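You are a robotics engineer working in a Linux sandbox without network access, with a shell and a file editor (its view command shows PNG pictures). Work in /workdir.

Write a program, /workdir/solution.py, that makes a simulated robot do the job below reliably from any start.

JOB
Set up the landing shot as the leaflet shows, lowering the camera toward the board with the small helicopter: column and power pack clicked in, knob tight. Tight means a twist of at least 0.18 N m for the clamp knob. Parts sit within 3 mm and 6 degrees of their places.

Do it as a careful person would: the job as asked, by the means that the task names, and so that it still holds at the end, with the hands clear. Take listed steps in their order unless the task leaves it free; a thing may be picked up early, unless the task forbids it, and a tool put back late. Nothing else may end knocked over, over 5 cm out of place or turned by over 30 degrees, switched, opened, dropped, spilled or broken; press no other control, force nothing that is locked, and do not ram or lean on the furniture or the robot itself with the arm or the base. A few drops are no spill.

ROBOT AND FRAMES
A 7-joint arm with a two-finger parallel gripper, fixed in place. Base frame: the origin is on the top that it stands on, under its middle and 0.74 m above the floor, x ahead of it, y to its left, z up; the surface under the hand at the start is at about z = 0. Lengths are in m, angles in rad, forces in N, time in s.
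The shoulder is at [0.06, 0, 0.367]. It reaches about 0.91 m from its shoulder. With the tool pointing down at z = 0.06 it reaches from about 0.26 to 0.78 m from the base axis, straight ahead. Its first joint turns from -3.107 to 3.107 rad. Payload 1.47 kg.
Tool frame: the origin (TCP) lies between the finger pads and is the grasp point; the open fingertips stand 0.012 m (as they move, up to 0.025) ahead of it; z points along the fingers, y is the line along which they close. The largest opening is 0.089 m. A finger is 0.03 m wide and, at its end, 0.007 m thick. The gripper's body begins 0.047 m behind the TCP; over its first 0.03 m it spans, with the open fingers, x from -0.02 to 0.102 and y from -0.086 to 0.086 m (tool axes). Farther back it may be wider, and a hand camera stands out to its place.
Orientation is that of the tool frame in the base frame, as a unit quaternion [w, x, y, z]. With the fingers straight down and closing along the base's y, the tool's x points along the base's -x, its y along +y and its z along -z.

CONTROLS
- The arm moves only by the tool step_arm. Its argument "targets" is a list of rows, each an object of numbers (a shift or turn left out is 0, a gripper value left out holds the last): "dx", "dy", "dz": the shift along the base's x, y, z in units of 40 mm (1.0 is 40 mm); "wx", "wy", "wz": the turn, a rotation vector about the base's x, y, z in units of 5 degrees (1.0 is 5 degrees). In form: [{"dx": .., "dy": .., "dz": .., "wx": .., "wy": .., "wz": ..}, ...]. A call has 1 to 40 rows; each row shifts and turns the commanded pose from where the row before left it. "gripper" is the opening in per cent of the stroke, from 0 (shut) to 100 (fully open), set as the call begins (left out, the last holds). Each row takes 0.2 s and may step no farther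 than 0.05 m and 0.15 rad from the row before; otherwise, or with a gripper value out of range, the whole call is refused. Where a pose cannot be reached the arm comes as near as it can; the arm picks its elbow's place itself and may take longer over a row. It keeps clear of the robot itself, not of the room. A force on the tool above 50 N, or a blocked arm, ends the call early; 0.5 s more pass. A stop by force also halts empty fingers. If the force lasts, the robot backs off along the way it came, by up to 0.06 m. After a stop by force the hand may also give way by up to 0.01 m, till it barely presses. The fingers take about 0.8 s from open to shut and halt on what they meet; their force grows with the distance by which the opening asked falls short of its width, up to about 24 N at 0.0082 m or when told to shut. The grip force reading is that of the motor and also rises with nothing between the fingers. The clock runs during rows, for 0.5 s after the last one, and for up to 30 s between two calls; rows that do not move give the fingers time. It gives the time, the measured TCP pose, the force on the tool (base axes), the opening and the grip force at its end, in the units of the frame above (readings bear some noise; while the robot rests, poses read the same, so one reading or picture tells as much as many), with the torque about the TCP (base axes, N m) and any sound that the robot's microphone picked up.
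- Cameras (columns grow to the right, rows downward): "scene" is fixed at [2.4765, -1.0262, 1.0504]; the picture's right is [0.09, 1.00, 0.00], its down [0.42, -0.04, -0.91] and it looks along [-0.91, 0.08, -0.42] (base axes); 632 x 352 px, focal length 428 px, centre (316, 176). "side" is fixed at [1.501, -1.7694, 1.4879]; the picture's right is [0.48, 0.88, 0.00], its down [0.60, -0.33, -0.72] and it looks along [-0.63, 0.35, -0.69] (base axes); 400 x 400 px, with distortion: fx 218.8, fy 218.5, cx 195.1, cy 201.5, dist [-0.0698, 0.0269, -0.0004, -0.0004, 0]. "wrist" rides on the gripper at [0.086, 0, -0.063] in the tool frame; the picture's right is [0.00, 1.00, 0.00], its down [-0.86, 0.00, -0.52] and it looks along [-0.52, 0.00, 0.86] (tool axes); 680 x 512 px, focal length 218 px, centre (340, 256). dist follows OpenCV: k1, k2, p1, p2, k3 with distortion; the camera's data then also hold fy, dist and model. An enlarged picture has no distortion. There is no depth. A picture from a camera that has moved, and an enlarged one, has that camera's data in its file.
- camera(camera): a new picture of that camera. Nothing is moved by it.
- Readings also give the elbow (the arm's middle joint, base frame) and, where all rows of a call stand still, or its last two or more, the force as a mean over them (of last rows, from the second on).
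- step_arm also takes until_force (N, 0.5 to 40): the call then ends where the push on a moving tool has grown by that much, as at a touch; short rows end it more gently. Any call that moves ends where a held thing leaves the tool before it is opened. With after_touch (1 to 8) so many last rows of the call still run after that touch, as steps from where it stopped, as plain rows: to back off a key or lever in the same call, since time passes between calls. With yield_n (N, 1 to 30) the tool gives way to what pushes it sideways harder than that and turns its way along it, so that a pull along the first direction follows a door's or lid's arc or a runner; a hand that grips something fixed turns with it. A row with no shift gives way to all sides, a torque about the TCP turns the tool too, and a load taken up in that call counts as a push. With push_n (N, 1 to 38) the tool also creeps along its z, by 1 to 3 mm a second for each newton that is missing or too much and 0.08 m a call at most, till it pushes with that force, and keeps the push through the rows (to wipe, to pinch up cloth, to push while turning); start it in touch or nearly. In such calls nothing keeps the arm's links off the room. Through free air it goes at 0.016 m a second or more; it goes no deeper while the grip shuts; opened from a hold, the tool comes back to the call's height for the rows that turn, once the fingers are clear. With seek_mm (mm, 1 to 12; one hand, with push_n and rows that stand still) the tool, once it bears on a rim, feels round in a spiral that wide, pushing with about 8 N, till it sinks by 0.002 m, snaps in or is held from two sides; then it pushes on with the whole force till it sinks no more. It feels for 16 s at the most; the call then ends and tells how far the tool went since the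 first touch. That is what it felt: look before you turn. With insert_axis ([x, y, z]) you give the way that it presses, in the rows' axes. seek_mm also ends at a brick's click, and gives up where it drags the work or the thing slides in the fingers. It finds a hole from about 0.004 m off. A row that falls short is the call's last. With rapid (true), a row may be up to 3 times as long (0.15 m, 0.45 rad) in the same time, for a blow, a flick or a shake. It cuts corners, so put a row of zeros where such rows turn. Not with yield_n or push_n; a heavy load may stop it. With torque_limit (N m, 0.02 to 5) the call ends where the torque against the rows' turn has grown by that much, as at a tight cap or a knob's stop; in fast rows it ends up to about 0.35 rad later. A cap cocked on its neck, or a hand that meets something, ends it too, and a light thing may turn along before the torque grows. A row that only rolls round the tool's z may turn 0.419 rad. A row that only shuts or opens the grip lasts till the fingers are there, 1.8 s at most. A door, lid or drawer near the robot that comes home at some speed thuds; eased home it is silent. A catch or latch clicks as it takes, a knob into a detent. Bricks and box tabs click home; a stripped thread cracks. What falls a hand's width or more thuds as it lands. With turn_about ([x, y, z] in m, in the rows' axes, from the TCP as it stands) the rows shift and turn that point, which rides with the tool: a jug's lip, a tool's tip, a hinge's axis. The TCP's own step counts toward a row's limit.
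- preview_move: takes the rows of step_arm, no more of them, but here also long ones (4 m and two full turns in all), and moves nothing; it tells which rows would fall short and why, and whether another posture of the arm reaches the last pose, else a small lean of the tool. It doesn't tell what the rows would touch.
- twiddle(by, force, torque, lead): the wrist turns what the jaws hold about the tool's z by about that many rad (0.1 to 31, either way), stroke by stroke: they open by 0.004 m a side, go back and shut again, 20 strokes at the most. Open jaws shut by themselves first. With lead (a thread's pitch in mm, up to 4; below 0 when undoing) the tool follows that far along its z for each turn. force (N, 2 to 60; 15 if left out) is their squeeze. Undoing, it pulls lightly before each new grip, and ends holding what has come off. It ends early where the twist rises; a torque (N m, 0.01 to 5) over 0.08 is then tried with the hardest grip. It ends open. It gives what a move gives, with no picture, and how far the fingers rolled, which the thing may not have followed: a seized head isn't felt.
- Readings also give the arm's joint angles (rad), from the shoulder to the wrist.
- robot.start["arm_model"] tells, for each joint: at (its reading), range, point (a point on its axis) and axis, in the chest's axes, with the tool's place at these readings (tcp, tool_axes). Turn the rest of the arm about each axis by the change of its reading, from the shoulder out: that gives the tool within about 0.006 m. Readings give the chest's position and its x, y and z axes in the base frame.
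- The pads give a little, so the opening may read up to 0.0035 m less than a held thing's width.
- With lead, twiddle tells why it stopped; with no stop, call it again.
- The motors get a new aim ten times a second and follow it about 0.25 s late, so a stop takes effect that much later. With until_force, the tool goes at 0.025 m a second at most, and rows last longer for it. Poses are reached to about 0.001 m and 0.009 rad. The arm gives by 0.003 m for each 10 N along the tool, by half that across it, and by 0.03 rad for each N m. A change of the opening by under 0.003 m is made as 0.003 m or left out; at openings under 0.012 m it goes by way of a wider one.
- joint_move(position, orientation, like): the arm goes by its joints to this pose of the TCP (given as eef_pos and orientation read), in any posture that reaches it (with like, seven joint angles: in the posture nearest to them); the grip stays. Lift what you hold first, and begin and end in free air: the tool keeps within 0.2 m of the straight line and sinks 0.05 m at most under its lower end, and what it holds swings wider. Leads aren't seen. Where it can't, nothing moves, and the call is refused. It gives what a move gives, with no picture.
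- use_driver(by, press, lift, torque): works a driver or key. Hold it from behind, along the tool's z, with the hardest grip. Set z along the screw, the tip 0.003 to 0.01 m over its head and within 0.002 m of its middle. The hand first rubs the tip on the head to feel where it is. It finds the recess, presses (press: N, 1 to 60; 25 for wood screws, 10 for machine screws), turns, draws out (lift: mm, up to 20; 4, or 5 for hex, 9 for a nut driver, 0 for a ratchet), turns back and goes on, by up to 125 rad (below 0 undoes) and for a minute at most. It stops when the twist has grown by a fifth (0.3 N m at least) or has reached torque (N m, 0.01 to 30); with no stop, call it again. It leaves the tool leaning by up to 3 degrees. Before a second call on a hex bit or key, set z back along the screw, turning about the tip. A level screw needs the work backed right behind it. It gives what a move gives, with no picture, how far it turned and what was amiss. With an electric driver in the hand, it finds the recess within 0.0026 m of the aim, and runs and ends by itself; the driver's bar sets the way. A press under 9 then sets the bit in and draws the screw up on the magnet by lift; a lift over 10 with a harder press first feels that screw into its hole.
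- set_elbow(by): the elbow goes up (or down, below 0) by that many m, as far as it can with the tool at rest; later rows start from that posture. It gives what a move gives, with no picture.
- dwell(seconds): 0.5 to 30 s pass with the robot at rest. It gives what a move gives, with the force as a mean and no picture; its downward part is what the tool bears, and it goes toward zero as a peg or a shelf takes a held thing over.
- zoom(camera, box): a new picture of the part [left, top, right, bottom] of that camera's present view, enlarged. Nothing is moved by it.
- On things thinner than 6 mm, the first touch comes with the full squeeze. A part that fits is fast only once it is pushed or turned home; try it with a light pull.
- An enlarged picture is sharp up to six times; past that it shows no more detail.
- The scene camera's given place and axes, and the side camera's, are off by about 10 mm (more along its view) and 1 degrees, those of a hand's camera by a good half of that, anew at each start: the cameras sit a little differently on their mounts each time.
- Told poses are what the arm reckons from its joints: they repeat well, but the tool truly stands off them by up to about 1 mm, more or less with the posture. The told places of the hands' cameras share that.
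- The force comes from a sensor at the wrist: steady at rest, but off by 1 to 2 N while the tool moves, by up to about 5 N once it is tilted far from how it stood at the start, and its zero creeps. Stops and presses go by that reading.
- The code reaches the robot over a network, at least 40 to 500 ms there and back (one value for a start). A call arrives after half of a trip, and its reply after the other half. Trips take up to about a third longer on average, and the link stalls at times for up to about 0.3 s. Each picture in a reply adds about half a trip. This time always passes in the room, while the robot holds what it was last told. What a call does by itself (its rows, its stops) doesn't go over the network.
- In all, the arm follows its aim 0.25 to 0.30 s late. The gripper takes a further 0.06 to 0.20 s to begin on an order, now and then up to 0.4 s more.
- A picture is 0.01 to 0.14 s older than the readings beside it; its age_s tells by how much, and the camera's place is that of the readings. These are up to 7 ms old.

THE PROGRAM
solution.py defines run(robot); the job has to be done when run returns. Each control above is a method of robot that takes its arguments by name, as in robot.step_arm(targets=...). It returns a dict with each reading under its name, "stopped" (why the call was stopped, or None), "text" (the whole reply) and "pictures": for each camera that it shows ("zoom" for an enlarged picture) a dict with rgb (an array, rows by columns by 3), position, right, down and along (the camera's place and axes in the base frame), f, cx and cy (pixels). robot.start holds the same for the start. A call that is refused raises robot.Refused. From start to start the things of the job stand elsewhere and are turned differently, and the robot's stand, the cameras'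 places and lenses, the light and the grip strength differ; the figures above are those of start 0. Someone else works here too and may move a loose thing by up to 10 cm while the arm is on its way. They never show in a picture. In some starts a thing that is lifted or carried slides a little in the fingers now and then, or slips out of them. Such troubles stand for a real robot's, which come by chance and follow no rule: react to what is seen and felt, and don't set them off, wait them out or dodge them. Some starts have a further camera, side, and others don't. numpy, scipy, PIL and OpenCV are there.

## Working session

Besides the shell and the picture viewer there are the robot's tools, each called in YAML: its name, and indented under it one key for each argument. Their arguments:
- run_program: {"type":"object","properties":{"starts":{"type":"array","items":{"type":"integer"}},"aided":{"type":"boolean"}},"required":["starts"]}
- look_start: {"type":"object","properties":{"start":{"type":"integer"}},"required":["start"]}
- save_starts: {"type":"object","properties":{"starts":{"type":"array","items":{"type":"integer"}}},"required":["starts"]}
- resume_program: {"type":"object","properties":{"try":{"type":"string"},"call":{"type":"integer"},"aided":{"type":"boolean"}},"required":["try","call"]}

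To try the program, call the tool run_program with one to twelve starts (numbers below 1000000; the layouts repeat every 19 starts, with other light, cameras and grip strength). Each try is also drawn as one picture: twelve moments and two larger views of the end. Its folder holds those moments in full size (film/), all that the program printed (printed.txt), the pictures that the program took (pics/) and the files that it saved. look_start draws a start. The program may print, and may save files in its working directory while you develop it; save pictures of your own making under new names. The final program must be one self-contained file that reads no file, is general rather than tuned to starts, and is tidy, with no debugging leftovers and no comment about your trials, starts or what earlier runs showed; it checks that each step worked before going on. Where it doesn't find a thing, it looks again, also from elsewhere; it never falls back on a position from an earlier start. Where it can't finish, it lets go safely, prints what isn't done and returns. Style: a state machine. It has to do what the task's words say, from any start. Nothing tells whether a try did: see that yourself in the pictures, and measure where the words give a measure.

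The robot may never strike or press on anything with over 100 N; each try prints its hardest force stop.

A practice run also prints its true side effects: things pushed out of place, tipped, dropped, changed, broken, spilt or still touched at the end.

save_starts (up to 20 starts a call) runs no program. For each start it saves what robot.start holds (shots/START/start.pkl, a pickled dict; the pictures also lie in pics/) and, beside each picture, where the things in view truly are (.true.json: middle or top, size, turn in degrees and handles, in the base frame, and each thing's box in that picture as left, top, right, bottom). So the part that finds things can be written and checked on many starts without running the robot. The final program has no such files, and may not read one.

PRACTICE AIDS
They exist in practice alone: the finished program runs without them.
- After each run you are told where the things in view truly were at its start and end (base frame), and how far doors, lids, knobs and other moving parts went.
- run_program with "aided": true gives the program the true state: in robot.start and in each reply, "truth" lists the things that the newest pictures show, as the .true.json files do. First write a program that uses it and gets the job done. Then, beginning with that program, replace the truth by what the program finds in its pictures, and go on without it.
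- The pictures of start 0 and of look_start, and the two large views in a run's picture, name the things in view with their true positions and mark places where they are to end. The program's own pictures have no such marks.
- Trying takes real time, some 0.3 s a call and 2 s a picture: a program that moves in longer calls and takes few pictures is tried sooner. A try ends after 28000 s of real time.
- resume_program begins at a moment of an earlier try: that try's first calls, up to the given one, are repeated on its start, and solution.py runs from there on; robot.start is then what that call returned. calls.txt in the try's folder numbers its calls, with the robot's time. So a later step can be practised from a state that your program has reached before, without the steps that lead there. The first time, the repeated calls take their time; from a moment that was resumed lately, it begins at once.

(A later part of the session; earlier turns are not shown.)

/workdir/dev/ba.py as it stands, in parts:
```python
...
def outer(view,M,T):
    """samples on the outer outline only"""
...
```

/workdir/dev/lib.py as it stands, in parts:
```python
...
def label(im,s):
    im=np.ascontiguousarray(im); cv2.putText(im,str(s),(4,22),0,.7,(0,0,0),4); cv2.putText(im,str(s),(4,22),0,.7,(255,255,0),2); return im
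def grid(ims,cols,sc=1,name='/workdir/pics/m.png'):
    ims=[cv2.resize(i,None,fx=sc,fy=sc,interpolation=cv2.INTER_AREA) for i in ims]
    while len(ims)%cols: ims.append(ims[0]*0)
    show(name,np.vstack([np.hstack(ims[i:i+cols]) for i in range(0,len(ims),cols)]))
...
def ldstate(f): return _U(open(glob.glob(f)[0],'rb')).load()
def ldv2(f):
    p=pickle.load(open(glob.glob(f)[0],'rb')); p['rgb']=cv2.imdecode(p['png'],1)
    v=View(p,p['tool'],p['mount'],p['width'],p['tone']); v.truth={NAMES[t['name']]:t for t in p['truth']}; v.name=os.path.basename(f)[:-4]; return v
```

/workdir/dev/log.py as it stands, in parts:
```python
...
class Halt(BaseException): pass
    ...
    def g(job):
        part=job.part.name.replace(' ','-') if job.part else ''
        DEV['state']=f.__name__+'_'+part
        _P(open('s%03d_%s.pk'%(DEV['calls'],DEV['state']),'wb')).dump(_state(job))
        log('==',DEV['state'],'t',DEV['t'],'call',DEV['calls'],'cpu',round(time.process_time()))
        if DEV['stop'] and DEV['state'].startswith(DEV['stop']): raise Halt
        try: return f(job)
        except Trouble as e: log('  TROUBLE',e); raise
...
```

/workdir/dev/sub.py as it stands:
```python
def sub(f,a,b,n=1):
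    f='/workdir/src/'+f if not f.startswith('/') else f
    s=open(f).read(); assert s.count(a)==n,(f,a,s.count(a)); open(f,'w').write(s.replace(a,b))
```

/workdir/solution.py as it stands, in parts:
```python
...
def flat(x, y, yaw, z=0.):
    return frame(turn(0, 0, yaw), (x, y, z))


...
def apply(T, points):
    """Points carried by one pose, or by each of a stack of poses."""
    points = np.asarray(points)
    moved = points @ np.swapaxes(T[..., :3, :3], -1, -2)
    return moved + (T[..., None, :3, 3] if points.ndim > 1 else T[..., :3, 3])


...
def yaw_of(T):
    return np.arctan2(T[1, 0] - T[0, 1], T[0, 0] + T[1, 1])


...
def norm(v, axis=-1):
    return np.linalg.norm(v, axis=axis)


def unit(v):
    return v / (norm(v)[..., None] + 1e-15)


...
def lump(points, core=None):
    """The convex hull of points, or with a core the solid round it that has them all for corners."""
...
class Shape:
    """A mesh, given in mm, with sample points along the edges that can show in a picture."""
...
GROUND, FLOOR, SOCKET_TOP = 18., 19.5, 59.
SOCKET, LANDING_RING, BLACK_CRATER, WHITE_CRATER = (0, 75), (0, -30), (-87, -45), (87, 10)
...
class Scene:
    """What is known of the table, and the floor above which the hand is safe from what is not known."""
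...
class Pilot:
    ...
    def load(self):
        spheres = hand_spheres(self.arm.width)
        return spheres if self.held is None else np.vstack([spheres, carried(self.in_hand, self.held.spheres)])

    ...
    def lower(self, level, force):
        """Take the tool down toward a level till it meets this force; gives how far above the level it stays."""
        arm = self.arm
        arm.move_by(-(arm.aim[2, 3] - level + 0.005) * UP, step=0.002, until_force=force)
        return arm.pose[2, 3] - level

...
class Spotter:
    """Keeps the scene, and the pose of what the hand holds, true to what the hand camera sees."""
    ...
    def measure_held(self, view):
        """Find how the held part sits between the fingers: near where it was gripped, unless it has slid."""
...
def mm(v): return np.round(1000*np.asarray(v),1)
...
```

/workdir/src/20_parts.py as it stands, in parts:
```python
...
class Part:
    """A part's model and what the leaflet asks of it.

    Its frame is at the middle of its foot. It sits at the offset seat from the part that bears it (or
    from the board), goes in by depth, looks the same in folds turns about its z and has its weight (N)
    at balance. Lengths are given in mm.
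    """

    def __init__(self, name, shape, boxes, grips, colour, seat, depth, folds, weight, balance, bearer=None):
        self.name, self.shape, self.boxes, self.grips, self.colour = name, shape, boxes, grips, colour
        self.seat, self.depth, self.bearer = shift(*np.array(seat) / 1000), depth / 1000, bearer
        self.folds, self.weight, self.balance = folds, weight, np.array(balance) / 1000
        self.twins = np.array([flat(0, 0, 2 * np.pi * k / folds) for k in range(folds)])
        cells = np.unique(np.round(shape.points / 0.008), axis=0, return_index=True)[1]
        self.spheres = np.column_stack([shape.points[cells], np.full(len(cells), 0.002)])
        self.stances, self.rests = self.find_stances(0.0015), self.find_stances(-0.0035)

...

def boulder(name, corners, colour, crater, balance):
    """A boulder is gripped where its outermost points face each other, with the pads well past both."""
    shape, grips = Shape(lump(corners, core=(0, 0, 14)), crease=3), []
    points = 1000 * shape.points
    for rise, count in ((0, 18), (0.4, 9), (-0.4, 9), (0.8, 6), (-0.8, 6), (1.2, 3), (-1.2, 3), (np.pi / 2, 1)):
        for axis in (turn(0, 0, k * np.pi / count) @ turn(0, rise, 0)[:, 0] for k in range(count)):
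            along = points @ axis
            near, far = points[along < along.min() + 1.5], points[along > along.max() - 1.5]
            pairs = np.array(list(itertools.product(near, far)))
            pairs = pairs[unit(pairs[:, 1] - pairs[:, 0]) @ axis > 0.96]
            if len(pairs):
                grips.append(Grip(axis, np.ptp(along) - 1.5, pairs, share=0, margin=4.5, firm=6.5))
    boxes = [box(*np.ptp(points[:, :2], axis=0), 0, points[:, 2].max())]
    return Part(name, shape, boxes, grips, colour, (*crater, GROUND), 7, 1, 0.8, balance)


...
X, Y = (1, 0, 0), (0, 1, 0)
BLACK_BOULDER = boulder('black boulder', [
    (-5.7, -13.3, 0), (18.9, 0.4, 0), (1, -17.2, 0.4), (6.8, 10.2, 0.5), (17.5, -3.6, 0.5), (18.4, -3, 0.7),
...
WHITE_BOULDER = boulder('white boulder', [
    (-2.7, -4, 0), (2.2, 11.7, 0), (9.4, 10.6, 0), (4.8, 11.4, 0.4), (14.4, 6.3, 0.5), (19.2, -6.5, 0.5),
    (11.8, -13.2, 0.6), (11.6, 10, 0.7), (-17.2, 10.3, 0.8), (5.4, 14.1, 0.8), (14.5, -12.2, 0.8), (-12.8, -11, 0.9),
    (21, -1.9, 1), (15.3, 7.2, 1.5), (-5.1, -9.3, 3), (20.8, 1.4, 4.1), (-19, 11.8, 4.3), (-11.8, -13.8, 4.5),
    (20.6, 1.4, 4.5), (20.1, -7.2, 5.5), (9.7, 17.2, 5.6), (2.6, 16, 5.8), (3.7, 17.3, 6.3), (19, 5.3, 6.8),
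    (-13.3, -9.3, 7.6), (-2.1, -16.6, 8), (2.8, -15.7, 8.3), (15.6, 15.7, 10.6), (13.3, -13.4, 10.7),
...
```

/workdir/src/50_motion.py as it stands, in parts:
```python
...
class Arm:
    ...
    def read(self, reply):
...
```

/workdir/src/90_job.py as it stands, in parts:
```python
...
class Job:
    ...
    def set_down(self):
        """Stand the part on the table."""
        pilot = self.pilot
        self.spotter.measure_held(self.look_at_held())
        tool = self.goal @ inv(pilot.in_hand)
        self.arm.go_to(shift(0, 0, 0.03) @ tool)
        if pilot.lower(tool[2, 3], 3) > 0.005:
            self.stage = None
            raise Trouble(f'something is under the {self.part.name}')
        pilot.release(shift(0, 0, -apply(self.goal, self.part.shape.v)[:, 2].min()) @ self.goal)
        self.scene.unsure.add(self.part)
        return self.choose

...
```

```bash
cd /workdir; d=runs/035_start119; awk '/== choose_black/{c++} c>=1{print} /== approach_heli/{exit}' $d/trace.txt | grep -v swing | grep -E "^==|TROUBLE|held|left|locate|placed|seat |gripper" | cut -c1-170 | awk '/white/{f=1} f' | head -120
```

```text
== approach_white-boulder t 99.8 call 62 cpu 57
   #63 step_arm 1 [0 0 0] {'gripper': 74.099} -> [ 417.4 -230.3  142.9] F [ 0.9 -0.3 -1.4] T [150. 120.  80.] w 65.5 
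  locate v033_approach_white-boulder white boulder 0.48 err [-1.4 -0.8  0.5] -0.4
== pick_white-boulder t 125.7 call 67 cpu 57
  locate v034_pick_white-boulder white boulder 0.52 err [-1.2 -1.4  0.6] -0.4
   #73 step_arm 1 [0 0 0] {'gripper': 0.0} -> [ 150.1 -148.4   29.2] F [ 3.   0.3 -2.3] T [280.  90. 330.] w 44.3 
== carry_white-boulder t 134.9 call 74 cpu 57
  held v035_carry_white-boulder sup 0.53 0.63 21 change [0.1 0.7 0.8] [ 8.1 -6.3 -4.5] err [-2.8 -2.7  1.5] -4.8
== set_down_white-boulder t 137.9 call 76 cpu 58
  held v036_set_down_white-boulder sup 0.15 0.56 21 change [-3.7 -2.6 -2. ] [ -2.9   4.6 -10.6] err [-2.4  0.5  5. ] 
  left 9.2
  TROUBLE something is under the white boulder
== recover_white-boulder t 142.9 call 79 cpu 59
== carry_white-boulder t 146.2 call 81 cpu 59
  held v037_carry_white-boulder sup 0.57 0.57 2 change [-0.1  0.1  0. ] [ 0.2  0.3 -0.3] err [-3.4 -0.6  5.4] 
== align_white-boulder t 148.3 call 83 cpu 59
  held v038_align_white-boulder sup 0.66 0.66 2 change [-0.   0.1  0.1] [ 0.2  0.2 -0.2] err [-2.7  0.7  4.9] 
  seat v038_align_white-boulder sup 0.66 change [-0.9 -0.1 -0.3] 0.0
  held v039_align_white-boulder sup 0.66 0.66 2 change [ 0. -0.  0.] [ 0. -0. -0.] err [-2.4  0.3  5.8] 
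  seat v039_align_white-boulder sup 0.76 change [-0.8  0.  -0.3] 0.0
== seat_white-boulder t 151.7 call 87 cpu 59
  left 9.7
  TROUBLE the white boulder does not go down
== recover_white-boulder t 153.2 call 88 cpu 59
== carry_white-boulder t 156.0 call 90 cpu 59
  held v040_carry_white-boulder sup 0.66 0.66 2 change [-0.  0.  0.] [ 0.   0.  -0.1] err [-2.1  0.6  5.1] 
== align_white-boulder t 157.1 call 92 cpu 59
  held v041_align_white-boulder sup 0.66 0.66 2 change [ 0. -0. -0.] [0. 0. 0.] err [-1.9  0.2  5.2] 
  seat v041_align_white-boulder sup 0.65 change [-0.8  0.1 -0.2] -0.0
  held v042_align_white-boulder sup 0.67 0.67 2 change [-0.  0.  0.] [-0. -0. -0.] err [-1.6  0.7  5. ] 
  seat v042_align_white-boulder sup 0.76 change [-0.7 -0.2 -0.5] 0.0
== seat_white-boulder t 160.7 call 96 cpu 60
  left 9.9
  TROUBLE the white boulder does not go down
== recover_white-boulder t 162.2 call 97 cpu 60
== carry_white-boulder t 165.2 call 99 cpu 60
  held v043_carry_white-boulder sup 0.65 0.66 2 change [-0. -0.  0.] [ 0.   0.1 -0.1] err [-1.8  0.7  5.5] 
== set_down_white-boulder t 167.4 call 101 cpu 60
  held v044_set_down_white-boulder sup 0.57 0.59 21 change [ 0.  -0.1 -0.2] [-0.2 -0.1  0.2] err [-3.   0.2  4.2] 
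  left 8.8
  TROUBLE something is under the white boulder
== recover_white-boulder t 172.5 call 104 cpu 60
== carry_white-boulder t 175.8 call 106 cpu 60
  held v045_carry_white-boulder sup 0.57 0.57 2 change [-0.   0.1 -0. ] [ 0.1  0.1 -0.2] err [-2.3  1.   4.6] 
== set_down_white-boulder t 178.2 call 108 cpu 61
  held v046_set_down_white-boulder sup 0.58 0.58 2 change [ 0. -0. -0.] [-0.  0.  0.] err [-2.1  0.3  4.9] 
  left 9.0
  TROUBLE something is under the white boulder
== recover_white-boulder t 182.8 call 111 cpu 61
== carry_white-boulder t 186.9 call 113 cpu 61
  held v047_carry_white-boulder sup 0.58 0.58 2 change [-0.   0.1 -0. ] [ 0.1  0.1 -0.1] err [-2.5  1.   4.7] 
== set_down_white-boulder t 188.1 call 115 cpu 61
  held v048_set_down_white-boulder sup 0.57 0.57 2 change [-0. -0.  0.] [ 0.  0. -0.] err [-2.6  1.   4.9] 
  left 9.1
  TROUBLE something is under the white boulder
== recover_white-boulder t 192.9 call 118 cpu 61
== carry_white-boulder t 196.2 call 120 cpu 61
  held v049_carry_white-boulder sup 0.58 0.58 2 change [-0.  0.  0.] [ 0.1  0.  -0.1] err [-2.2  0.6  4.8] 
== set_down_white-boulder t 197.6 call 122 cpu 61
  held v050_set_down_white-boulder sup 0.57 0.58 2 change [ 0.  -0.1 -0. ] [-0.1 -0.1  0.1] err [-2.1  0.3  4.7] 
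  left 9.1
  TROUBLE something is under the white boulder
== recover_white-boulder t 202.4 call 125 cpu 62
== carry_white-boulder t 205.7 call 127 cpu 62
  held v051_carry_white-boulder sup 0.57 0.57 2 change [-0.   0.1  0. ] [ 0.2  0.1 -0.2] err [-2.9  1.4  4.8] 
== set_down_white-boulder t 207.0 call 129 cpu 62
  held v052_set_down_white-boulder sup 0.56 0.57 2 change [ 0. -0. -0.] [-0.1 -0.1  0.1] err [-2.4  0.4  4.9] 
  left 9.1
  TROUBLE something is under the white boulder
== recover_white-boulder t 211.6 call 132 cpu 62
== carry_white-boulder t 214.9 call 134 cpu 62
  held v053_carry_white-boulder sup 0.57 0.57 2 change [-0.  0.  0.] [ 0.   0.  -0.1] err [-1.9  1.2  5.4] 
== set_down_white-boulder t 216.2 call 136 cpu 62
  held v054_set_down_white-boulder sup 0.56 0.57 2 change [-0.  0. -0.] [ 0.  0. -0.] err [-2.   1.   5.1] 
  left 9.2
  TROUBLE something is under the white boulder
== recover_white-boulder t 220.9 call 139 cpu 62
== carry_white-boulder t 224.5 call 141 cpu 62
  held v055_carry_white-boulder sup 0.56 0.56 2 change [ 0.  0. -0.] [ 0.  0. -0.] err [-2.5  0.5  5.2] 
== set_down_white-boulder t 225.7 call 143 cpu 63
  held v056_set_down_white-boulder sup 0.56 0.57 2 change [ 0.  -0.1  0.1] [-0.  0.  0.] err [-2.6  0.1  4.7] 
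  left 9.3
  TROUBLE something is under the white boulder
== recover_white-boulder t 230.3 call 146 cpu 63
== carry_white-boulder t 234.1 call 148 cpu 63
  held v057_carry_white-boulder sup 0.36 0.56 21 change [-0.2  0.9 -4. ] [-4.8 12.1 -6.2] err [-0.3  0.2  0.8] 
== set_down_white-boulder t 238.0 call 151 cpu 64
  held v058_set_down_white-boulder sup 0.47 0.58 21 change [ 1.4  3.4 -1.1] [ 3.9 -6.5 -4.9] err [1.4 1.9 2.7] 
  left 3.4
   #155 step_arm 1 [0 0 0] {'gripper': 65.766} -> [ 282.7 -490.9   39.6] F [0.4 0.1 0.5] T [-10.  70. -10.] w 58.7 
== choose_white-boulder t 248.2 call 157 cpu 64
  locate v061_choose_white-boulder white boulder 0.39 err [ 0.3 -2.3  1.7] tilt 58/63
== approach_white-boulder t 258.2 call 163 cpu 95
  locate v063_approach_white-boulder white boulder 0.43 err [-0.4 -0.4  1.6] tilt 58/63
== pick_white-boulder t 293.0 call 166 cpu 96
  locate v064_pick_white-boulder white boulder 0.46 err [-0.1 -0.1  1.6] tilt 58/63
   #172 step_arm 1 [0 0 0] {'gripper': 0.0} -> [ 278.1 -490.5   35.6] F [-0.2  0.7  2. ] T [  30. -100.   40.] w 37.1 
== carry_white-boulder t 303.4 call 173 cpu 96
  held v065_carry_white-boulder sup 0.43 0.54 21 change [-2.2 -2.3  4.9] [-5.8  4.1  2.5] err [-1.3 -1.2  4.1] 
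== set_down_white-boulder t 307.7 call 175 cpu 97
  held v066_set_down_white-boulder sup 0.6 0.61 2 change [-0.1 -0.   0.1] [0.  0.1 0. ] err [ 2.2 -5.2  1.8] 
  left 2.3
   #179 step_arm 1 [0 0 0] {'gripper': 68.243} -> [ 228.6 -430.2   35.1] F [-0.4 -0.1  0.3] T [-20. -50. -20.] w 60.8 
== choose_white-boulder t 317.8 call 181 cpu 97
  locate v069_choose_white-boulder white boulder 0.51 err [-0.1 -1.2  0.4] -0.1
== approach_white-boulder t 326.8 call 187 cpu 123
   #188 step_arm 1 [0 0 0] {'gripper': 73.419} -> [ 304.6 -405.3  124.1] F [-0.9  0.7  1.9] T [  30. -230.   90.] w 64.8 
  locate v071_approach_white-boulder white boulder 0.7 err [-0.1 -0.9  0.5] -1.4
== pick_white-boulder t 357.5 call 191 cpu 124
  locate v072_pick_white-boulder white boulder 0.54 err [-0.2 -0.6  0.6] -1.5
   #197 step_arm 1 [0 0 0] {'gripper': 0.0} -> [ 218.7 -425.1   34.6] F [0.1 0.2 0.7] T [-20.  20. -10.] w 43.9 
== carry_white-boulder t 367.4 call 198 cpu 124
  held v073_carry_white-boulder sup 0.66 0.68 2 change [ 0.1 -0.5  0.2] [-0.3 -0.   0.6] err [-0.4 -0.4  0.5] -0.9
== align_white-boulder t 371.5 call 200 cpu 124
  held v074_align_white-boulder sup 0.41 0.62 21 change [-1.6 -1.4 -3.8] [ 1.2  3.9 -4.4] err [ 0.4 -0.6  1.7] 
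  seat v074_align_white-boulder sup 0.76 change [-0.1 -0.2  0.2] 0.0
  held v075_align_white-boulder sup 0.62 0.64 2 change [-0.  -0.1  0.1] [ 0.  -0.   0.3] err [ 0.8 -0.2  1.7] 
  seat v075_align_white-boulder sup 0.74 change [ 0.1 -0.   0.2] -0.0
== seat_white-boulder t 375.7 call 204 cpu 125
  left 4.3
```

```bash
cd /workdir; cat > /tmp/a.py <<'E'
exec(open('/workdir/dev/lib.py').read())
d='runs/035_start119/'
ims=[label(cv2.imread(glob.glob(d+'v%03d_*.jpg'%k)[0])[...,::-1],k) for k in (34,35,36,38,57,58,73,74,75)]
grid(ims,3,.75)
for k in (34,35,36,38,57,58,73,74,75):
    t=ldv2(d+'v%03d_*.pkl'%k).truth[WHITE_BOULDER]; print(k,{a:t[a] for a in t if a in('centre','yaw','tilt','size')})
E
python /tmp/a.py
```

```text
34 {'centre': [0.157, -0.139, 0.015], 'size': [0.042, 0.034, 0.03], 'yaw': -7.0, 'tilt': 0}
35 {'centre': [0.157, -0.139, 0.038], 'size': [0.042, 0.034, 0.03], 'yaw': -7.0, 'tilt': 0}
36 {'centre': [0.224, -0.428, 0.095], 'size': [0.042, 0.034, 0.03], 'yaw': -38.0, 'tilt': 20}
38 {'centre': [0.543, -0.25, 0.097], 'size': [0.042, 0.034, 0.03], 'yaw': -41.0, 'tilt': 16}
57 {'centre': [0.277, -0.498, 0.097], 'size': [0.042, 0.034, 0.03], 'yaw': -66.0, 'tilt': 17}
58 {'centre': [0.276, -0.498, 0.103], 'size': [0.042, 0.034, 0.03], 'yaw': -67.0, 'tilt': 47}
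73 {'centre': [0.221, -0.425, 0.102], 'size': [0.042, 0.034, 0.03], 'yaw': 36.0, 'tilt': 0}
74 {'centre': [0.539, -0.251, 0.097], 'size': [0.042, 0.034, 0.03], 'yaw': -43.0, 'tilt': 13}
75 {'centre': [0.539, -0.25, 0.047], 'size': [0.042, 0.034, 0.03], 'yaw': -39.0, 'tilt': 12}
```

View /workdir/pics/m.png

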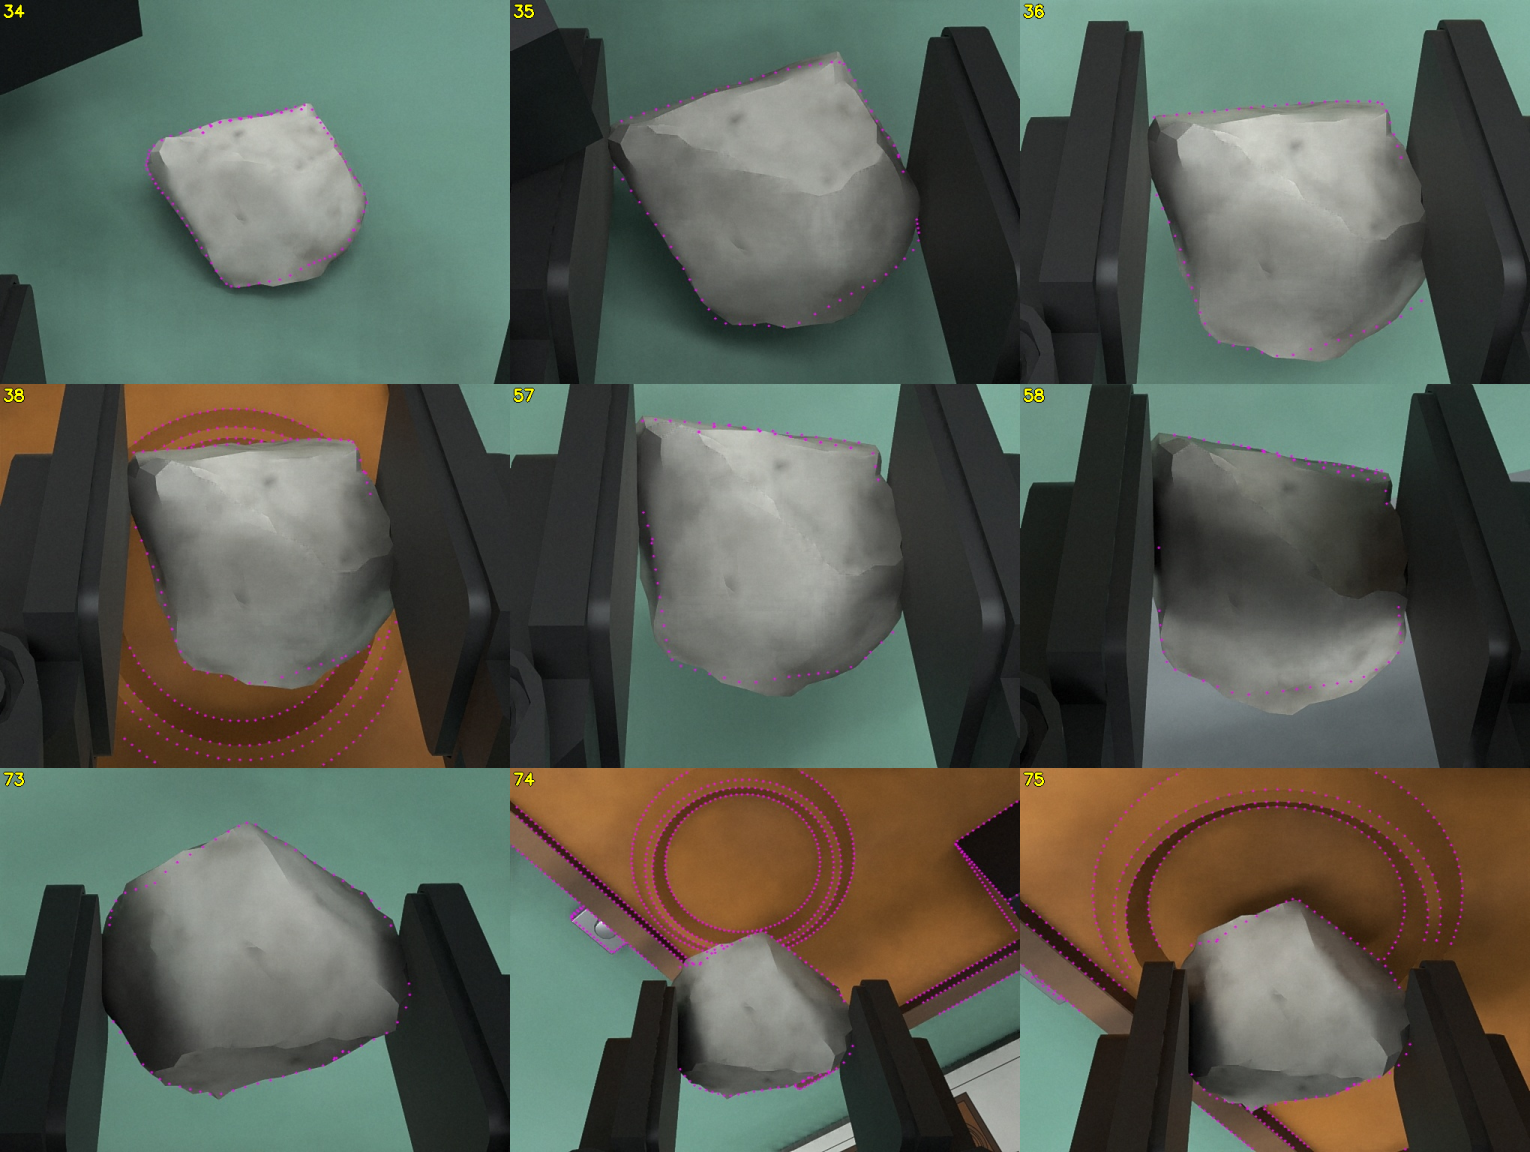

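```bash
cd /workdir; ls dev; grep -l -i boulder dev/*.py; ls runs/*/v*boulder*.pkl | wc -l; for r in 030 032 035; do for c in white black; do echo $r $c $(grep -h "locate v.*pick_$c" runs/$r*/trace.txt | awk '{s+=$5;n++} END{print n, s/n}') $(grep -h "held v.*_$c" runs/$r*/trace.txt | awk '{s+=$5;n++} END{print n, s/n}'); done; done; sed -n 1,75p src/10_shapes.py
```

```text
ba.py
ba2.py
base.py
boardpar.pkl
boardpar2.pkl
boulders0.pkl
boulders1.pkl
build.sh
carve.py
clip.py
clipped.pkl
dense_black.pkl
dense_white.pkl
devfit.py
devutil.py
e1.py
e2.py
e3.py
e4.py
e5.py
f1.py
f2.py
f3.py
f4.py
f5.py
keep.py
kin.py
layouts.pkl
layouts.py
ld.py
leafcheck.py
lib.py
log.py
mk.sh
mont.py
pm.py
sub.py
t1.py
t10.py
t11.py
t12.py
t13.py
t2.py
t3.py
t4.py
t5.py
t6.py
t7.py
t8.py
t9.py
tr.sh
vis.py
x_drop.py
dev/ba.py
dev/ba2.py
dev/carve.py
dev/clip.py
dev/e1.py
dev/e3.py
dev/e4.py
dev/e5.py
dev/layouts.py
dev/leafcheck.py
dev/lib.py
dev/log.py
dev/t6.py
dev/t7.py
dev/t8.py
dev/x_drop.py
2754
030 white 16 0.746875 39 0.786154
030 black 9 0.836667 27 0.876296
032 white 23 0.876522 54 0.755926
032 black 10 0.979 30 0.850333
035 white 29 0.68931 108 0.683241
035 black 12 0.896667 36 0.793333

# ------------------------------------------------------------------ meshes
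def square(sx, sy, z, x=0., y=0.):
    return np.array([[x + a * sx / 2, y + b * sy / 2, z] for a, b in ((1, 1), (-1, 1), (-1, -1), (1, -1))])


def rounded_square(side, r, z):
    a = np.arange(4) * np.pi / 6
    corner = np.column_stack([side / 2 - r + r * np.cos(a), side / 2 - r + r * np.sin(a), np.full(4, z)])
    return np.vstack([corner @ turn(0, 0, k * np.pi / 2).T for k in range(4)])


def circle(r, z, x=0., y=0., n=32):
    a = np.arange(n) * 2 * np.pi / n
    return np.column_stack([x + r * np.cos(a), y + r * np.sin(a), np.full(n, z)])


def loft(rings, hollow=False):
    """A solid through rings that rise along its outside; hollow joins the last ring to the first."""
    n, m = len(rings[0]), len(rings)
    faces = []
    for k in range(m if hollow else m - 1):
        a, b = k * n, (k + 1) % m * n
        faces += [[a + i, a + (i + 1) % n, b + (i + 1) % n, b + i] for i in range(n)]
    if not hollow:
        faces += [list(range(n))[::-1], list(range((m - 1) * n, m * n))]
    return np.vstack(rings), faces


def block(sx, sy, z0, z1, x=0., y=0.):
    return loft([square(sx, sy, z0, x, y), square(sx, sy, z1, x, y)])


def post(r, z0, z1, x=0., y=0., n=32):
    return loft([circle(r, z0, x, y, n), circle(r, z1, x, y, n)])


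def tube(profile, x=0., y=0.):
    return loft([circle(r, z, x, y) for r, z in profile], hollow=True)


def rod(a, b, r):
    a, b = np.array(a), np.array(b)
    ring = circle(r, 0, n=8) @ Rot.align_vectors([b - a], [UP])[0].as_matrix().T
    return loft([a + ring, b + ring])


def lump(points, core=None):
    """The convex hull of points, or with a core the solid round it that has them all for corners."""
    points = np.reshape(points, (-1, 3))
    hull = ConvexHull(points if core is None else unit(points - core))
    faces = [list(f if np.cross(*(hull.points[f[1:]] - hull.points[f[0]])) @ n[:3] > 0 else f[::-1])
             for f, n in zip(hull.simplices, hull.equations)]
    return points, faces


def turned(solid, *w, to=(0, 0, 0)):
    return apply(frame(turn(*w), to), solid[0]), solid[1]


class Shape:
    """A mesh, given in mm, with sample points along the edges that can show in a picture."""

    def __init__(self, *solids, spacing=2., crease=0.6):
        self.pieces, triangles, edges, first = [], [], {}, 0
        for v, faces in solids:
            for face in faces:
                c = v[face] - v[face].mean(0)
                normal = unit(np.cross(c, np.roll(c, -1, 0)).sum(0))
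                f = [first + i for i in face]
                triangles += [[f[0], f[i], f[i + 1]] for i in range(1, len(f) - 1)]
                for a, b in zip(f, f[1:] + f[:1]):
                    edges.setdefault((min(a, b), max(a, b)), []).append(normal)
            self.pieces.append(slice(first, first + len(v)))
            first += len(v)
```

```bash
cd /workdir; sed -n 75,100p src/10_shapes.py; cat dev/ba2.py dev/clip.py; cat src/40_detect.py | sed -n '/^def locate/,$p'
```

```text
            first += len(v)
        self.v, self.triangles = np.vstack([v for v, _ in solids]) / 1000, np.array(triangles)
        rows = []
        for (a, b), normals in edges.items():
            if normals[0] @ normals[-1] < 0.99999:
                along = self.v[b] - self.v[a]
                n = max(1, round(1000 * norm(along) / spacing))
                rows += [[self.v[a] + (i + 0.5) / n * along, unit(along), normals[0], normals[-1]] for i in range(n)]
        self.points, self.along, self.n1, self.n2 = np.array(rows).transpose(1, 0, 2)
        self.sharp = (self.n1 * self.n2).sum(1) < np.cos(crease)
        self.middle = (self.v.min(0) + self.v.max(0)) / 2
        self.radius = norm(self.v - self.middle).max()


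def box(sx, sy, z0, z1, x=0., y=0., rounded=False):
    """A box, given in mm, for keeping clear: its pose, its half sizes and whether it is a cylinder."""
    return shift(x / 1000, y / 1000, (z0 + z1) / 2000), np.array([sx, sy, z1 - z0]) / 2000, rounded


def drum(r, z0, z1, x=0., y=0.):
    return box(2 * r, 2 * r, z0, z1, x, y, rounded=True)


# ------------------------------------------------------- the fixed scenery
GROUND, FLOOR, SOCKET_TOP = 18., 19.5, 59.
SOCKET, LANDING_RING, BLACK_CRATER, WHITE_CRATER = (0, 75), (0, -30), (-87, -45), (87, 10)
__name__='x'
exec(open('/workdir/dev/ba.py').read())
C=np.array([0,0,14.]); POW=float(sys.argv[2]); N=int(sys.argv[1])
def raderr(V,P):
    F=star(V,POW); A=np.linalg.inv((V[F]-C).transpose(0,2,1)); b=np.einsum('fij,pj->pfi',A,P-C); k=b.min(2).argmax(1); bb=b[np.arange(len(P)),k]
    Nn=unit(np.cross(V[F[:,1]]-V[F[:,0]],V[F[:,2]]-V[F[:,0]]))[k]
    return ((P-V[F[k,0]])*Nn).sum(1),F[k],bb/bb.sum(1,keepdims=True),Nn
res={}
for n in ('black','white'):
    data=load(n); v,F,X,G=pickle.load(open(f'/workdir/dev/dense_{n}.pkl','rb'))
    eq=ConvexHull(v).equations; depth=-(v@eq[:,:3].T+eq[:,3]).max(1); w=1/(1+(depth/.7)**2)*np.where(v[:,2]<.3,.5,1)
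    # fill deep dents
    v=v+unit(v-C)*np.maximum(0,depth-1.3)[:,None]
    V=v[np.unique([np.argmax(v@d) for d in np.r_[np.eye(3),-np.eye(3),np.array(list(itertools.product((-1,1),repeat=3)))]])]
    used=[]
    while len(V)<N:
        V=V[np.unique(star(V,POW))]; e=raderr(V,v)[0]; e[used]=0; used.append(np.argmax(np.abs(e)*np.sqrt(w))); V=np.vstack([V,v[np.argmax(np.abs(e)*np.sqrt(w))]])
        if len(V)>=N-16 and len(V)%4==0:
          for it in range(3):
            e,f,b,Nn=raderr(V,v); J=np.zeros((len(v),len(V),3))
            for j in range(3): J[np.arange(len(v)),f[:,j]]+=b[:,j,None]*Nn
            J=J.reshape(len(v),-1); V=V+np.linalg.solve(J.T@(J*w[:,None])+.3*np.eye(J.shape[1]),J.T@(w*e)).reshape(-1,3); V[:,2]=np.maximum(V[:,2],0)
    e=raderr(V,v)[0]; print(n,'rms',np.sqrt((w*e**2).sum()/w.sum()).round(2),np.abs(e*w).max().round(2))
    V,X,G=adjust(V,lambda v:star(v,POW),data,X,G,[(1.2,.35)]*6,0,25.)
    V[:,2]=np.where(V[:,2]<.35,0,V[:,2]); V=V.round(1); print(len(np.unique(star(V,POW))))
    res[n]=V
    sheet(V,star(V,POW),data,X,G,np.linspace(1,len(data)-2,10).astype(int),f'/tmp/{n}.png')
pickle.dump(res,open('/workdir/dev/boulders1.pkl','wb'))
cv2.imwrite('/workdir/pics/m.png',np.vstack([cv2.imread(f'/tmp/{n}.png') for n in res]))
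exec(open('/workdir/dev/lib.py').read())
import textwrap,re
F={WHITE_BOULDER:[((0.655,0.555,-0.503),10),((-0.165,0.965,-0.205),14),((-0.036,-0.951,-0.308),14),((-0.942,-0.09,-0.322),16)],
   BLACK_BOULDER:[((0.275,0.253,-0.928),10),((-0.17,-0.958,0.228),14),((-0.76,0.65,0.018),16),((0.638,-0.77,-0.03),16)]}
out={}
for p in BOULDERS:
    V=1000*p.shape.v.copy()
    for up,z in F[p]:
        up=unit(np.array(up)); d=-((V-(0,0,15))@up)-z
        print(p.name,up.round(2),np.sort(d)[::-1][:9].round(1))
        m=d>0.2; V[m]+=(d[m]-0.2)[:,None]*up
    V[:,2]=np.maximum(V[:,2],0); V=V.round(1); out[p.name]=V
    p.shape.v=V/1000
    h=ConvexHull(V); c=V.mean(0); t=V[h.simplices]-c; vol=np.abs(np.linalg.det(t))/6
    cen=c+(t.sum(1)/4*vol[:,None]).sum(0)/vol.sum(); print('centroid',cen); p.balance=cen/1000; v=V/1000-p.balance
    for s in p.find_stances(0.001)[1:]:
        pts=v@s[:3,:3].T; foot=ConvexHull(pts[pts[:,2]<pts[:,2].min()+.0004,:2],qhull_options='QJ'); print('  %s m%.1f h%.1f'%(s[2,:3].round(2),-1000*foot.equations[:,2].max(),-1000*pts[:,2].min()))
pickle.dump(out,open('/workdir/dev/clipped.pkl','wb'))
def locate(part, views, spot, reach, others, stances, expected=()):
    """The likeliest pose of a part that rests near a spot in one of these stances, rather in the first, upright
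    or in an expected pose, and its rating. Given several views, the part may also lean or lie higher."""
    best = (None, 0.)
    for (k, stance), view in itertools.product(enumerate(stances), views[:2]):
        level = abs(stance[2, 2]) > 0.999
        resting = on_table(0.005, 0.2) + (0 if level else np.array([0, 0, 0.0005, 0.01, 0.01, 0]))
        priors = [(resting, 0.04 * (k == 0 or stance[2, 2] > 0.999)), (np.repeat([0.005, 0.2], 3), -0.04)][:len(views)]
        arc = 2 * np.pi / (part.folds if level else 1)
        guesses = sweep(part.shape, stance, arc, view, spot, reach, others, part.colour, keep=4 // len(priors))
        for guess, (sigma, bonus) in itertools.product([*guesses, *expected], priors):
            T, support = fit(part.shape, guess, views, sigma, 0.005, others)
            bonus += 0.15 * (support > 0.55 and any(part.is_near(T, pose) for pose in expected))
            sunk = max(0, spot[2] - 0.0015 - apply(T, part.shape.v)[:, 2].min())
            rated = rating(part, T, support, views, others) + bonus - 20 * sunk
            if rated > best[1]:
                best = (T, rated)
    return best


def has_left(part, T, view, others):
    """Whether a view shows mostly bare ground and few of a part's edges where it is thought to be."""
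    inside = view.outline([(part.shape, T)])
    shown = inside & ~view.outline([view.hand] + [body for body in others if body[0] is not BOARD], 2)
    if not view.contains(view.project(apply(T, part.shape.v))).all() or shown.sum() < max(40, 0.7 * inside.sum()):
        return False
    return ((view.colours['table'] | view.colours['sand'])[shown].mean() > 0.6
            and fit(part.shape, T, [view], on_table(0.002, 0.03), 0.003, others)[1] < 0.45)


def strangers(view, bodies, colour):
    """Spots where a patch of this colour lies on the table or the board, and none of the bodies accounts for it."""
    bodies = [(BOARD_TRIM if shape is BOARD else shape, T) for shape, T in bodies
              if shape is not BOARD or colour in ('pale', 'dark')]
    known = view.outline([view.hand], 4) | view.outline(bodies, 2)
    ground = view.colours['table'] | view.colours['sand']
    for pixels in patches(thinned(view.colours[colour] & ~known, 3)):
        spots = view.on_level(pixels, 0.02)
        (left, top), (right, bottom) = np.maximum(pixels.min(0) - 14, 0), pixels.max(0) + 14
        if (0.018 < norm(np.ptp(spots, axis=0)) < 0.3 and norm(spots.mean(0)) < 1.05
                and ground[top:bottom, left:right].mean() > 0.25):
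            yield spots.mean(0) * [1, 1, 0]
```

```bash
cd /workdir; grep -n "shape\.v" src/*.py | cut -c1-170; sed -n '/^BLACK_BOULDER/,/^HELICOPTER/p' runs/032_start105/solution.py | head -30 | tail -4
```

```text
src/20_parts.py:48:        v, found = self.shape.v - self.balance, []
src/20_parts.py:62:        return frame(R, (*-R[:2] @ self.balance, -(self.shape.v @ R[2]).min()))
src/20_parts.py:66:        v, up = self.shape.v - self.balance, R[2]
src/20_parts.py:79:        return norm(apply(self.turned_like(T, other), self.shape.v) - apply(other, self.shape.v)).max() < 0.007
src/30_vision.py:51:            local = apply(inv(self.pose) @ T, shape.v)
src/30_vision.py:70:            tri = apply(to_camera @ T, shape.v)[shape.triangles]
src/40_detect.py:126:            sunk = max(0, spot[2] - 0.0015 - apply(T, part.shape.v)[:, 2].min())
src/40_detect.py:137:    if not view.contains(view.project(apply(T, part.shape.v))).all() or shown.sum() < max(40, 0.7 * inside.sum()):
src/60_pilot.py:67:        inland = to_edge > 0.04 + norm(part.shape.v - part.balance).max()
src/70_spotter.py:110:                view = self.arm.look(apply(scene.parts[part], part.shape.v), 0.022)
src/90_job.py:141:            self.spotter.relocate(part, [self.arm.look(apply(scene.parts[part], part.shape.v), 0.02)])
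src/90_job.py:154:        height = max(CARRY_HEIGHT, apply(scene.parts[part], part.shape.v)[:, 2].max() + 0.012)
src/90_job.py:211:        return self.arm.look(np.vstack([apply(self.arm.pose @ self.pilot.in_hand, self.part.shape.v), *more]))
src/90_job.py:222:        pilot.release(shift(0, 0, -apply(self.goal, self.part.shape.v)[:, 2].min()) @ self.goal)
src/90_job.py:277:        top = apply(self.goal, (0, 0, part.shape.v[:, 2].max() + fingertip(0)))
    (-6.6, 11.6, 27), (-16.7, 11.6, 27.1), (-6.5, 11.3, 27.3), (13.6, -0.3, 27.5), (-10.9, 5.4, 27.7),
    (-13.4, 9, 28.1), (12.1, -4.7, 28.1), (-10.6, 9.1, 28.2), (1.7, -8.5, 28.4), (-6.2, 1.6, 29.9),
    (3.3, -6.1, 30.8)], 'pale', WHITE_CRATER)
HELICOPTER = Part(
```

```bash
cd /workdir; cat > /tmp/e.py <<'E'
exec(open('/workdir/dev/sub.py').read())
import re
old=open('/workdir/runs/032_start105/solution.py').read()
old=old[old.index("BLACK_BOULDER = boulder("):old.index("HELICOPTER = Part(")]
s=open('/workdir/src/20_parts.py').read()
a=s.index("BLACK_BOULDER = boulder("); b=s.index("HELICOPTER = Part(")
old=old.replace("], 'dark', BLACK_CRATER)","""],
    [(0.275, 0.253, -0.928, 10.2), (-0.17, -0.958, 0.228, 14.2), (-0.76, 0.65, 0.018, 16.2), (0.638, -0.77, -0.03, 16.2)],
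    'dark', BLACK_CRATER, (1, -0.2, 13.8))""").replace("], 'pale', WHITE_CRATER)","""],
    [(0.66, 0.56, -0.5, 10.2), (-0.165, 0.965, -0.205, 14.2), (-0.04, -0.95, -0.31, 14.2), (-0.94, -0.09, -0.32, 16.2)],
    'pale', WHITE_CRATER, (0.9, 1.5, 12.4))""")
open('/workdir/src/20_parts.py','w').write(s[:a]+old+s[b:])
sub('20_parts.py',"(0.275, 0.253, -0.928, 10.2), (-0.17, -0.958, 0.228, 14.2), (-0.76, 0.65, 0.018, 16.2), (0.638, -0.77, -0.03, 16.2)","(0.275, 0.253, -0.928, 10.2), (-0.17, -0.96, 0.23, 14.2), (-0.76, 0.65, 0.02, 16.2), (0.64, -0.77, -0.03, 16.2)")
sub('20_parts.py','''def boulder(name, corners, colour, crater, balance):
    """A boulder is gripped where its outermost points face each other, with the pads well past both."""
    shape, grips = Shape(lump(corners, core=(0, 0, 14)), crease=3), []
    points = 1000 * shape.points
''','''def boulder(name, corners, flats, colour, crater, balance):
    """A boulder also rests on flats, each given as the way up and the height of its middle when it does.
    It is gripped where its outermost points face each other, with the pads well past both."""
    hull, grips = np.array(corners), []
    for *up, height in flats:
        hull += np.outer(np.maximum(0, ((0, 0, 15) - hull) @ unit(np.array(up)) - height), unit(np.array(up)))
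    hull[:, 2] = np.maximum(hull[:, 2], 0)
    points = 1000 * Shape(lump(hull, core=(0, 0, 14))).points
''')
sub('20_parts.py','''    return Part(name, shape, boxes, grips, colour, (*crater, GROUND), 7, 1, 0.8, balance)
''','''    shape = Shape(lump(corners, core=(0, 0, 14)), crease=3)
    return Part(name, shape, boxes, grips, colour, (*crater, GROUND), 7, 1, 0.8, balance, hull=hull)
''')
sub('20_parts.py','''    from the board), goes in by depth, looks the same in folds turns about its z and has its weight (N)
    at balance. Lengths are given in mm.
''','''    from the board), goes in by depth, looks the same in folds turns about its z, has its weight (N)
    at balance and stands on the points of its hull (by default its shape's). Lengths are given in mm.
''')
sub('20_parts.py','''balance, bearer=None):
''','''balance, bearer=None, hull=None):
''')
sub('20_parts.py','''        self.twins = np.array([flat(''','''        self.hull = shape.v if hull is None else hull / 1000
        self.twins = np.array([flat(''')
sub('20_parts.py',"v, found = self.shape.v - self.balance","v, found = self.hull - self.balance")
sub('20_parts.py',"-(self.shape.v @ R[2]).min()","-(self.hull @ R[2]).min()")
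sub('20_parts.py',"v, up = self.shape.v - self.balance","v, up = self.hull - self.balance")
sub('40_detect.py',"apply(T, part.shape.v)[:, 2].min()","apply(T, part.hull)[:, 2].min()")
sub('90_job.py',"-apply(self.goal, self.part.shape.v)[:, 2].min()","-apply(self.goal, self.part.hull)[:, 2].min()")
sub('90_job.py',"if pilot.lower(tool[2, 3], 3) > 0.005:","if pilot.lower(tool[2, 3], 3) > 0.012:")
E
python /tmp/e.py; awk 'length>120' src/*.py; cat > dev/t14.py <<'E'
# replay in-hand measurements of boulders against truth
exec(open('/workdir/dev/lib.py').read())
import re
from multiprocessing import Pool
np.set_printoptions(precision=1,suppress=True)
class O: pass
def terr(part,T,t):
    up=T[2,:3]; tilt=np.degrees(np.arccos(np.clip(T[2,2],-1,1)))
    dy=(np.degrees(yaw_of(T))-t['yaw']+180)%360-180 if t['tilt']<25 else 0
    return 1000*norm(apply(T,(0,0,.015))-t['centre']),abs(tilt-t['tilt']),abs(dy)
def one(job):
    d,sf,vs=job; s=ldstate(sf); p=O(); vars(p).update(s['pilot']); p.arm=O(); p.scene=Scene(); vars(p.scene).update(s['scene']); out=[]
    sp=Spotter(p)
    for vf in vs:
        view=ldv2(vf); p.arm.pose=view.tool
        p.arm.width=pickle.load(open(vf,'rb'))['width']
        try: sp.measure_held(view)
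        except Trouble: p.support=0
        if p.held in view.truth: out.append((d[5:],view.name,p.support,1000*p.arm.width,*terr(p.held,view.tool@p.in_hand,view.truth[p.held])))
    return out
def jobs(pat,runs):
    J=[]
    for d in sorted(sum((glob.glob('runs/'+r+'*') for r in runs),[])):
        if not os.path.exists(d+'/trace.txt'): continue
        cur=None; prev=''
        for l in open(d+'/trace.txt'):
            m=re.match(r'== (\S+) t \S+ call (\d+)',l)
            if m:
                if m[1].startswith('carry_') and prev.startswith('pick_'):
                    cur=(d,'%s/s%03d_%s.pk'%(d,int(m[2]),m[1]),[]) if pat in m[1] else None
                    if cur: J.append(cur)
                prev=m[1]
            elif cur and l.startswith('  held '): cur[2].append(d+'/'+l.split()[1]+'.pkl')
    return J
if sys.argv[0].endswith('t14.py'):
    with Pool(2) as P: R=P.map(one,jobs(sys.argv[1],sys.argv[2:]),1)
    A=np.array([r[2:] for o in R for r in o]); print(len(R),len(A),'mean',A.mean(0).round(2).tolist(),'p90',np.percentile(A,90,axis=0),'bad',((A[:,2]>3)|(A[:,3]>6)|(A[:,4]>6)).sum())
    for o in R:
        if any(r[4]>3 or r[5]>6 or r[6]>6 for r in o): print(o[0][0],o[0][1][:4],o[0][1].split('_')[-1][:5],' | '.join('%.2f w%.0f %.1f %d %d'%r[2:] for r in o[:5]))
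E
python dev/t14.py boulder 029 030 031 032 035
```

```text
118 354 mean [0.79, 38.25, 1.26, 1.32, 0.84] p90 [ 0.9 42.9  2.1  2.9  2.5] bad 13
029_start10 v036 white 0.84 w44 0.8 1 0 | 0.67 w39 1.3 1 5 | 0.68 w39 1.4 13 6
029_start13 v043 white 0.71 w42 1.3 1 0 | 0.58 w40 4.8 10 3 | 0.76 w40 1.3 1 0 | 0.77 w40 1.2 1 0
030_start16 v057 white 0.81 w44 3.2 0 0 | 0.75 w44 2.4 0 0 | 0.82 w44 2.2 0 0
032_start107 v028 black 0.89 w33 2.9 0 1 | 0.80 w33 3.6 0 0 | 0.90 w33 3.0 0 0
032_start108 v040 white 0.73 w44 0.6 0 0 | 0.75 w44 4.3 4 0
035_start115 v045 white 0.73 w39 1.0 7 3 | 0.73 w39 0.9 6 3 | 0.74 w39 1.0 6 4
035_start116 v023 black 0.68 w30 2.2 6 2 | 0.85 w30 1.0 1 0 | 0.85 w30 1.3 1 1
035_start117 v037 white 0.72 w37 2.1 6 2 | 0.78 w36 2.3 5 2 | 0.80 w36 2.6 5 2 | 0.80 w36 2.5 5 2 | 0.83 w36 2.1 1 1
035_start119 v073 white 0.77 w44 0.7 0 1 | 0.73 w40 1.1 8 5 | 0.74 w40 1.3 8 4
```

```bash
cd /workdir; cat > /tmp/g.py <<'E'
sys_argv=None
exec(open('/workdir/dev/t14.py').read())
rows=[]
for d,sf,vs in jobs('boulder',['026','028','029','030','031','032','035']):
    s=ldstate(sf); p=s['pilot']['held']; ih=s['pilot']['in_hand']; axis=ih[1,:3]; axis=axis*np.sign(axis[0])
    V=p.hull*1000; w=np.ptp(V@axis)
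    e1=unit(np.cross(axis,(0.1,0.2,1))); e2=np.cross(axis,e1)
    ex=[w-min(np.ptp(V@unit(axis+np.tan(r)*(np.cos(a)*e1+np.sin(a)*e2))) for a in np.arange(12)*np.pi/6) for r in (.1,.3)]
    ws=[1000*pickle.load(open(v,'rb'))['width'] for v in vs] or [0]
    rows.append((p.name[:5],tuple(np.round(axis,1)+0),round(w),round(ex[0],1),round(ex[1],1),round(1000*s['arm']['width'],1),round(1000*s['arm']['width']-ws[-1],1)))
import collections
G=collections.defaultdict(list)
for r in rows: G[r[:2]].append(r[2:])
for k in sorted(G): print(k[0],np.array(k[1]),'w',G[k][0][0],'ex',G[k][0][1:3],'meas',np.mean([g[3] for g in G[k]]).round(1),'creep',' '.join(str(g[4]) for g in G[k]))
E
python /tmp/g.py | sed 's/np.float64//g'
```

```text
black [0.2 1.  0. ] w 36 ex ((1.1), (2.0)) meas 32.7 creep 0.0 0.0 0.0 0.0
black [0.3 0.9 0. ] w 37 ex ((1.1), (3.7)) meas 36.5 creep 0.0 0.0 0.0 0.0
black [ 0.5 -0.9  0. ] w 34 ex ((0.9), (1.3)) meas 34.0 creep 0.0 0.0 0.0 0.0 0.0 0.0 0.0
black [ 0.6 -0.8  0. ] w 33 ex ((0.9), (-1.5)) meas 32.8 creep 0.0 0.0
black [ 0.8 -0.6  0. ] w 34 ex ((1.1), (0.2)) meas 32.5 creep 0.0 0.0 0.0 0.0 0.0 0.0 0.0 0.0 0.0 0.0 0.0 0.4 0.0 0.0 0.0 0.0 0.0 0.0 0.0
black [0.8 0.6 0. ] w 44 ex ((1.7), (5.6)) meas 42.8 creep 0.0 0.0 0.7 0.0 0.0
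black [ 0.9 -0.3  0. ] w 38 ex ((0.9), (2.1)) meas 35.7 creep 0.0 0.0 0.8 0.0 0.0 0.0
black [0.9 0.5 0. ] w 46 ex ((1.2), (4.6)) meas 44.9 creep 0.0
white [ 0.  -0.7 -0.7] w 36 ex ((1.7), (2.9)) meas 35.0 creep 0.0 0.0 0.0 0.0
white [0.  0.7 0.7] w 36 ex ((1.7), (2.9)) meas 34.8 creep 0.0 0.0 0.8 0.0
white [ 0.2  0.4 -0.9] w 35 ex ((0.5), (2.1)) meas 35.4 creep 1.1
white [ 0.6 -0.8  0. ] w 43 ex ((1.2), (4.3)) meas 43.7 creep 0.0
white [0.7 0.  0.7] w 40 ex ((1.3), (3.6)) meas 40.0 creep 0.0 0.0 0.0 1.0 0.0 0.0
white [ 0.8 -0.6  0. ] w 45 ex ((0.7), (2.9)) meas 40.1 creep 0.0 0.0 4.0 0.0 0.0 0.5 0.6 0.8 0.0 0.0 0.4 0.0 0.0 0.0 0.0 0.0 0.0 0.0 0.0 0.3 0.0 0.0 0.0 0.3 0.0 3.9 0.0 0.0
white [ 0.9 -0.5  0. ] w 46 ex ((0.9), (2.6)) meas 42.7 creep 5.4 0.0 2.4 0.0 0.0 0.0 0.0 0.0 0.0 0.0 0.0 0.0 0.0 2.7 0.0 2.7 0.0 0.4 0.0 0.0 0.0 0.0
white [ 0.9 -0.3  0. ] w 46 ex ((1.2), (4.6)) meas 42.9 creep 0.0 0.0 0.0 5.1 0.0 9.4
white [ 0.9  0.  -0.4] w 46 ex ((1.7), (6.5)) meas 45.0 creep 0.0 0.0
white [0.9 0.3 0. ] w 36 ex ((0.3), (0.6)) meas 35.9 creep 0.0 0.0 0.0 0.0 1.5 0.0 0.0 0.0 0.0 0.0 0.0
white [0.9 0.3 0.4] w 38 ex ((1.5), (1.9)) meas 37.1 creep 0.0
white [0.9 0.5 0. ] w 38 ex ((1.5), (3.4)) meas 38.4 creep 0.0 0.0
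```

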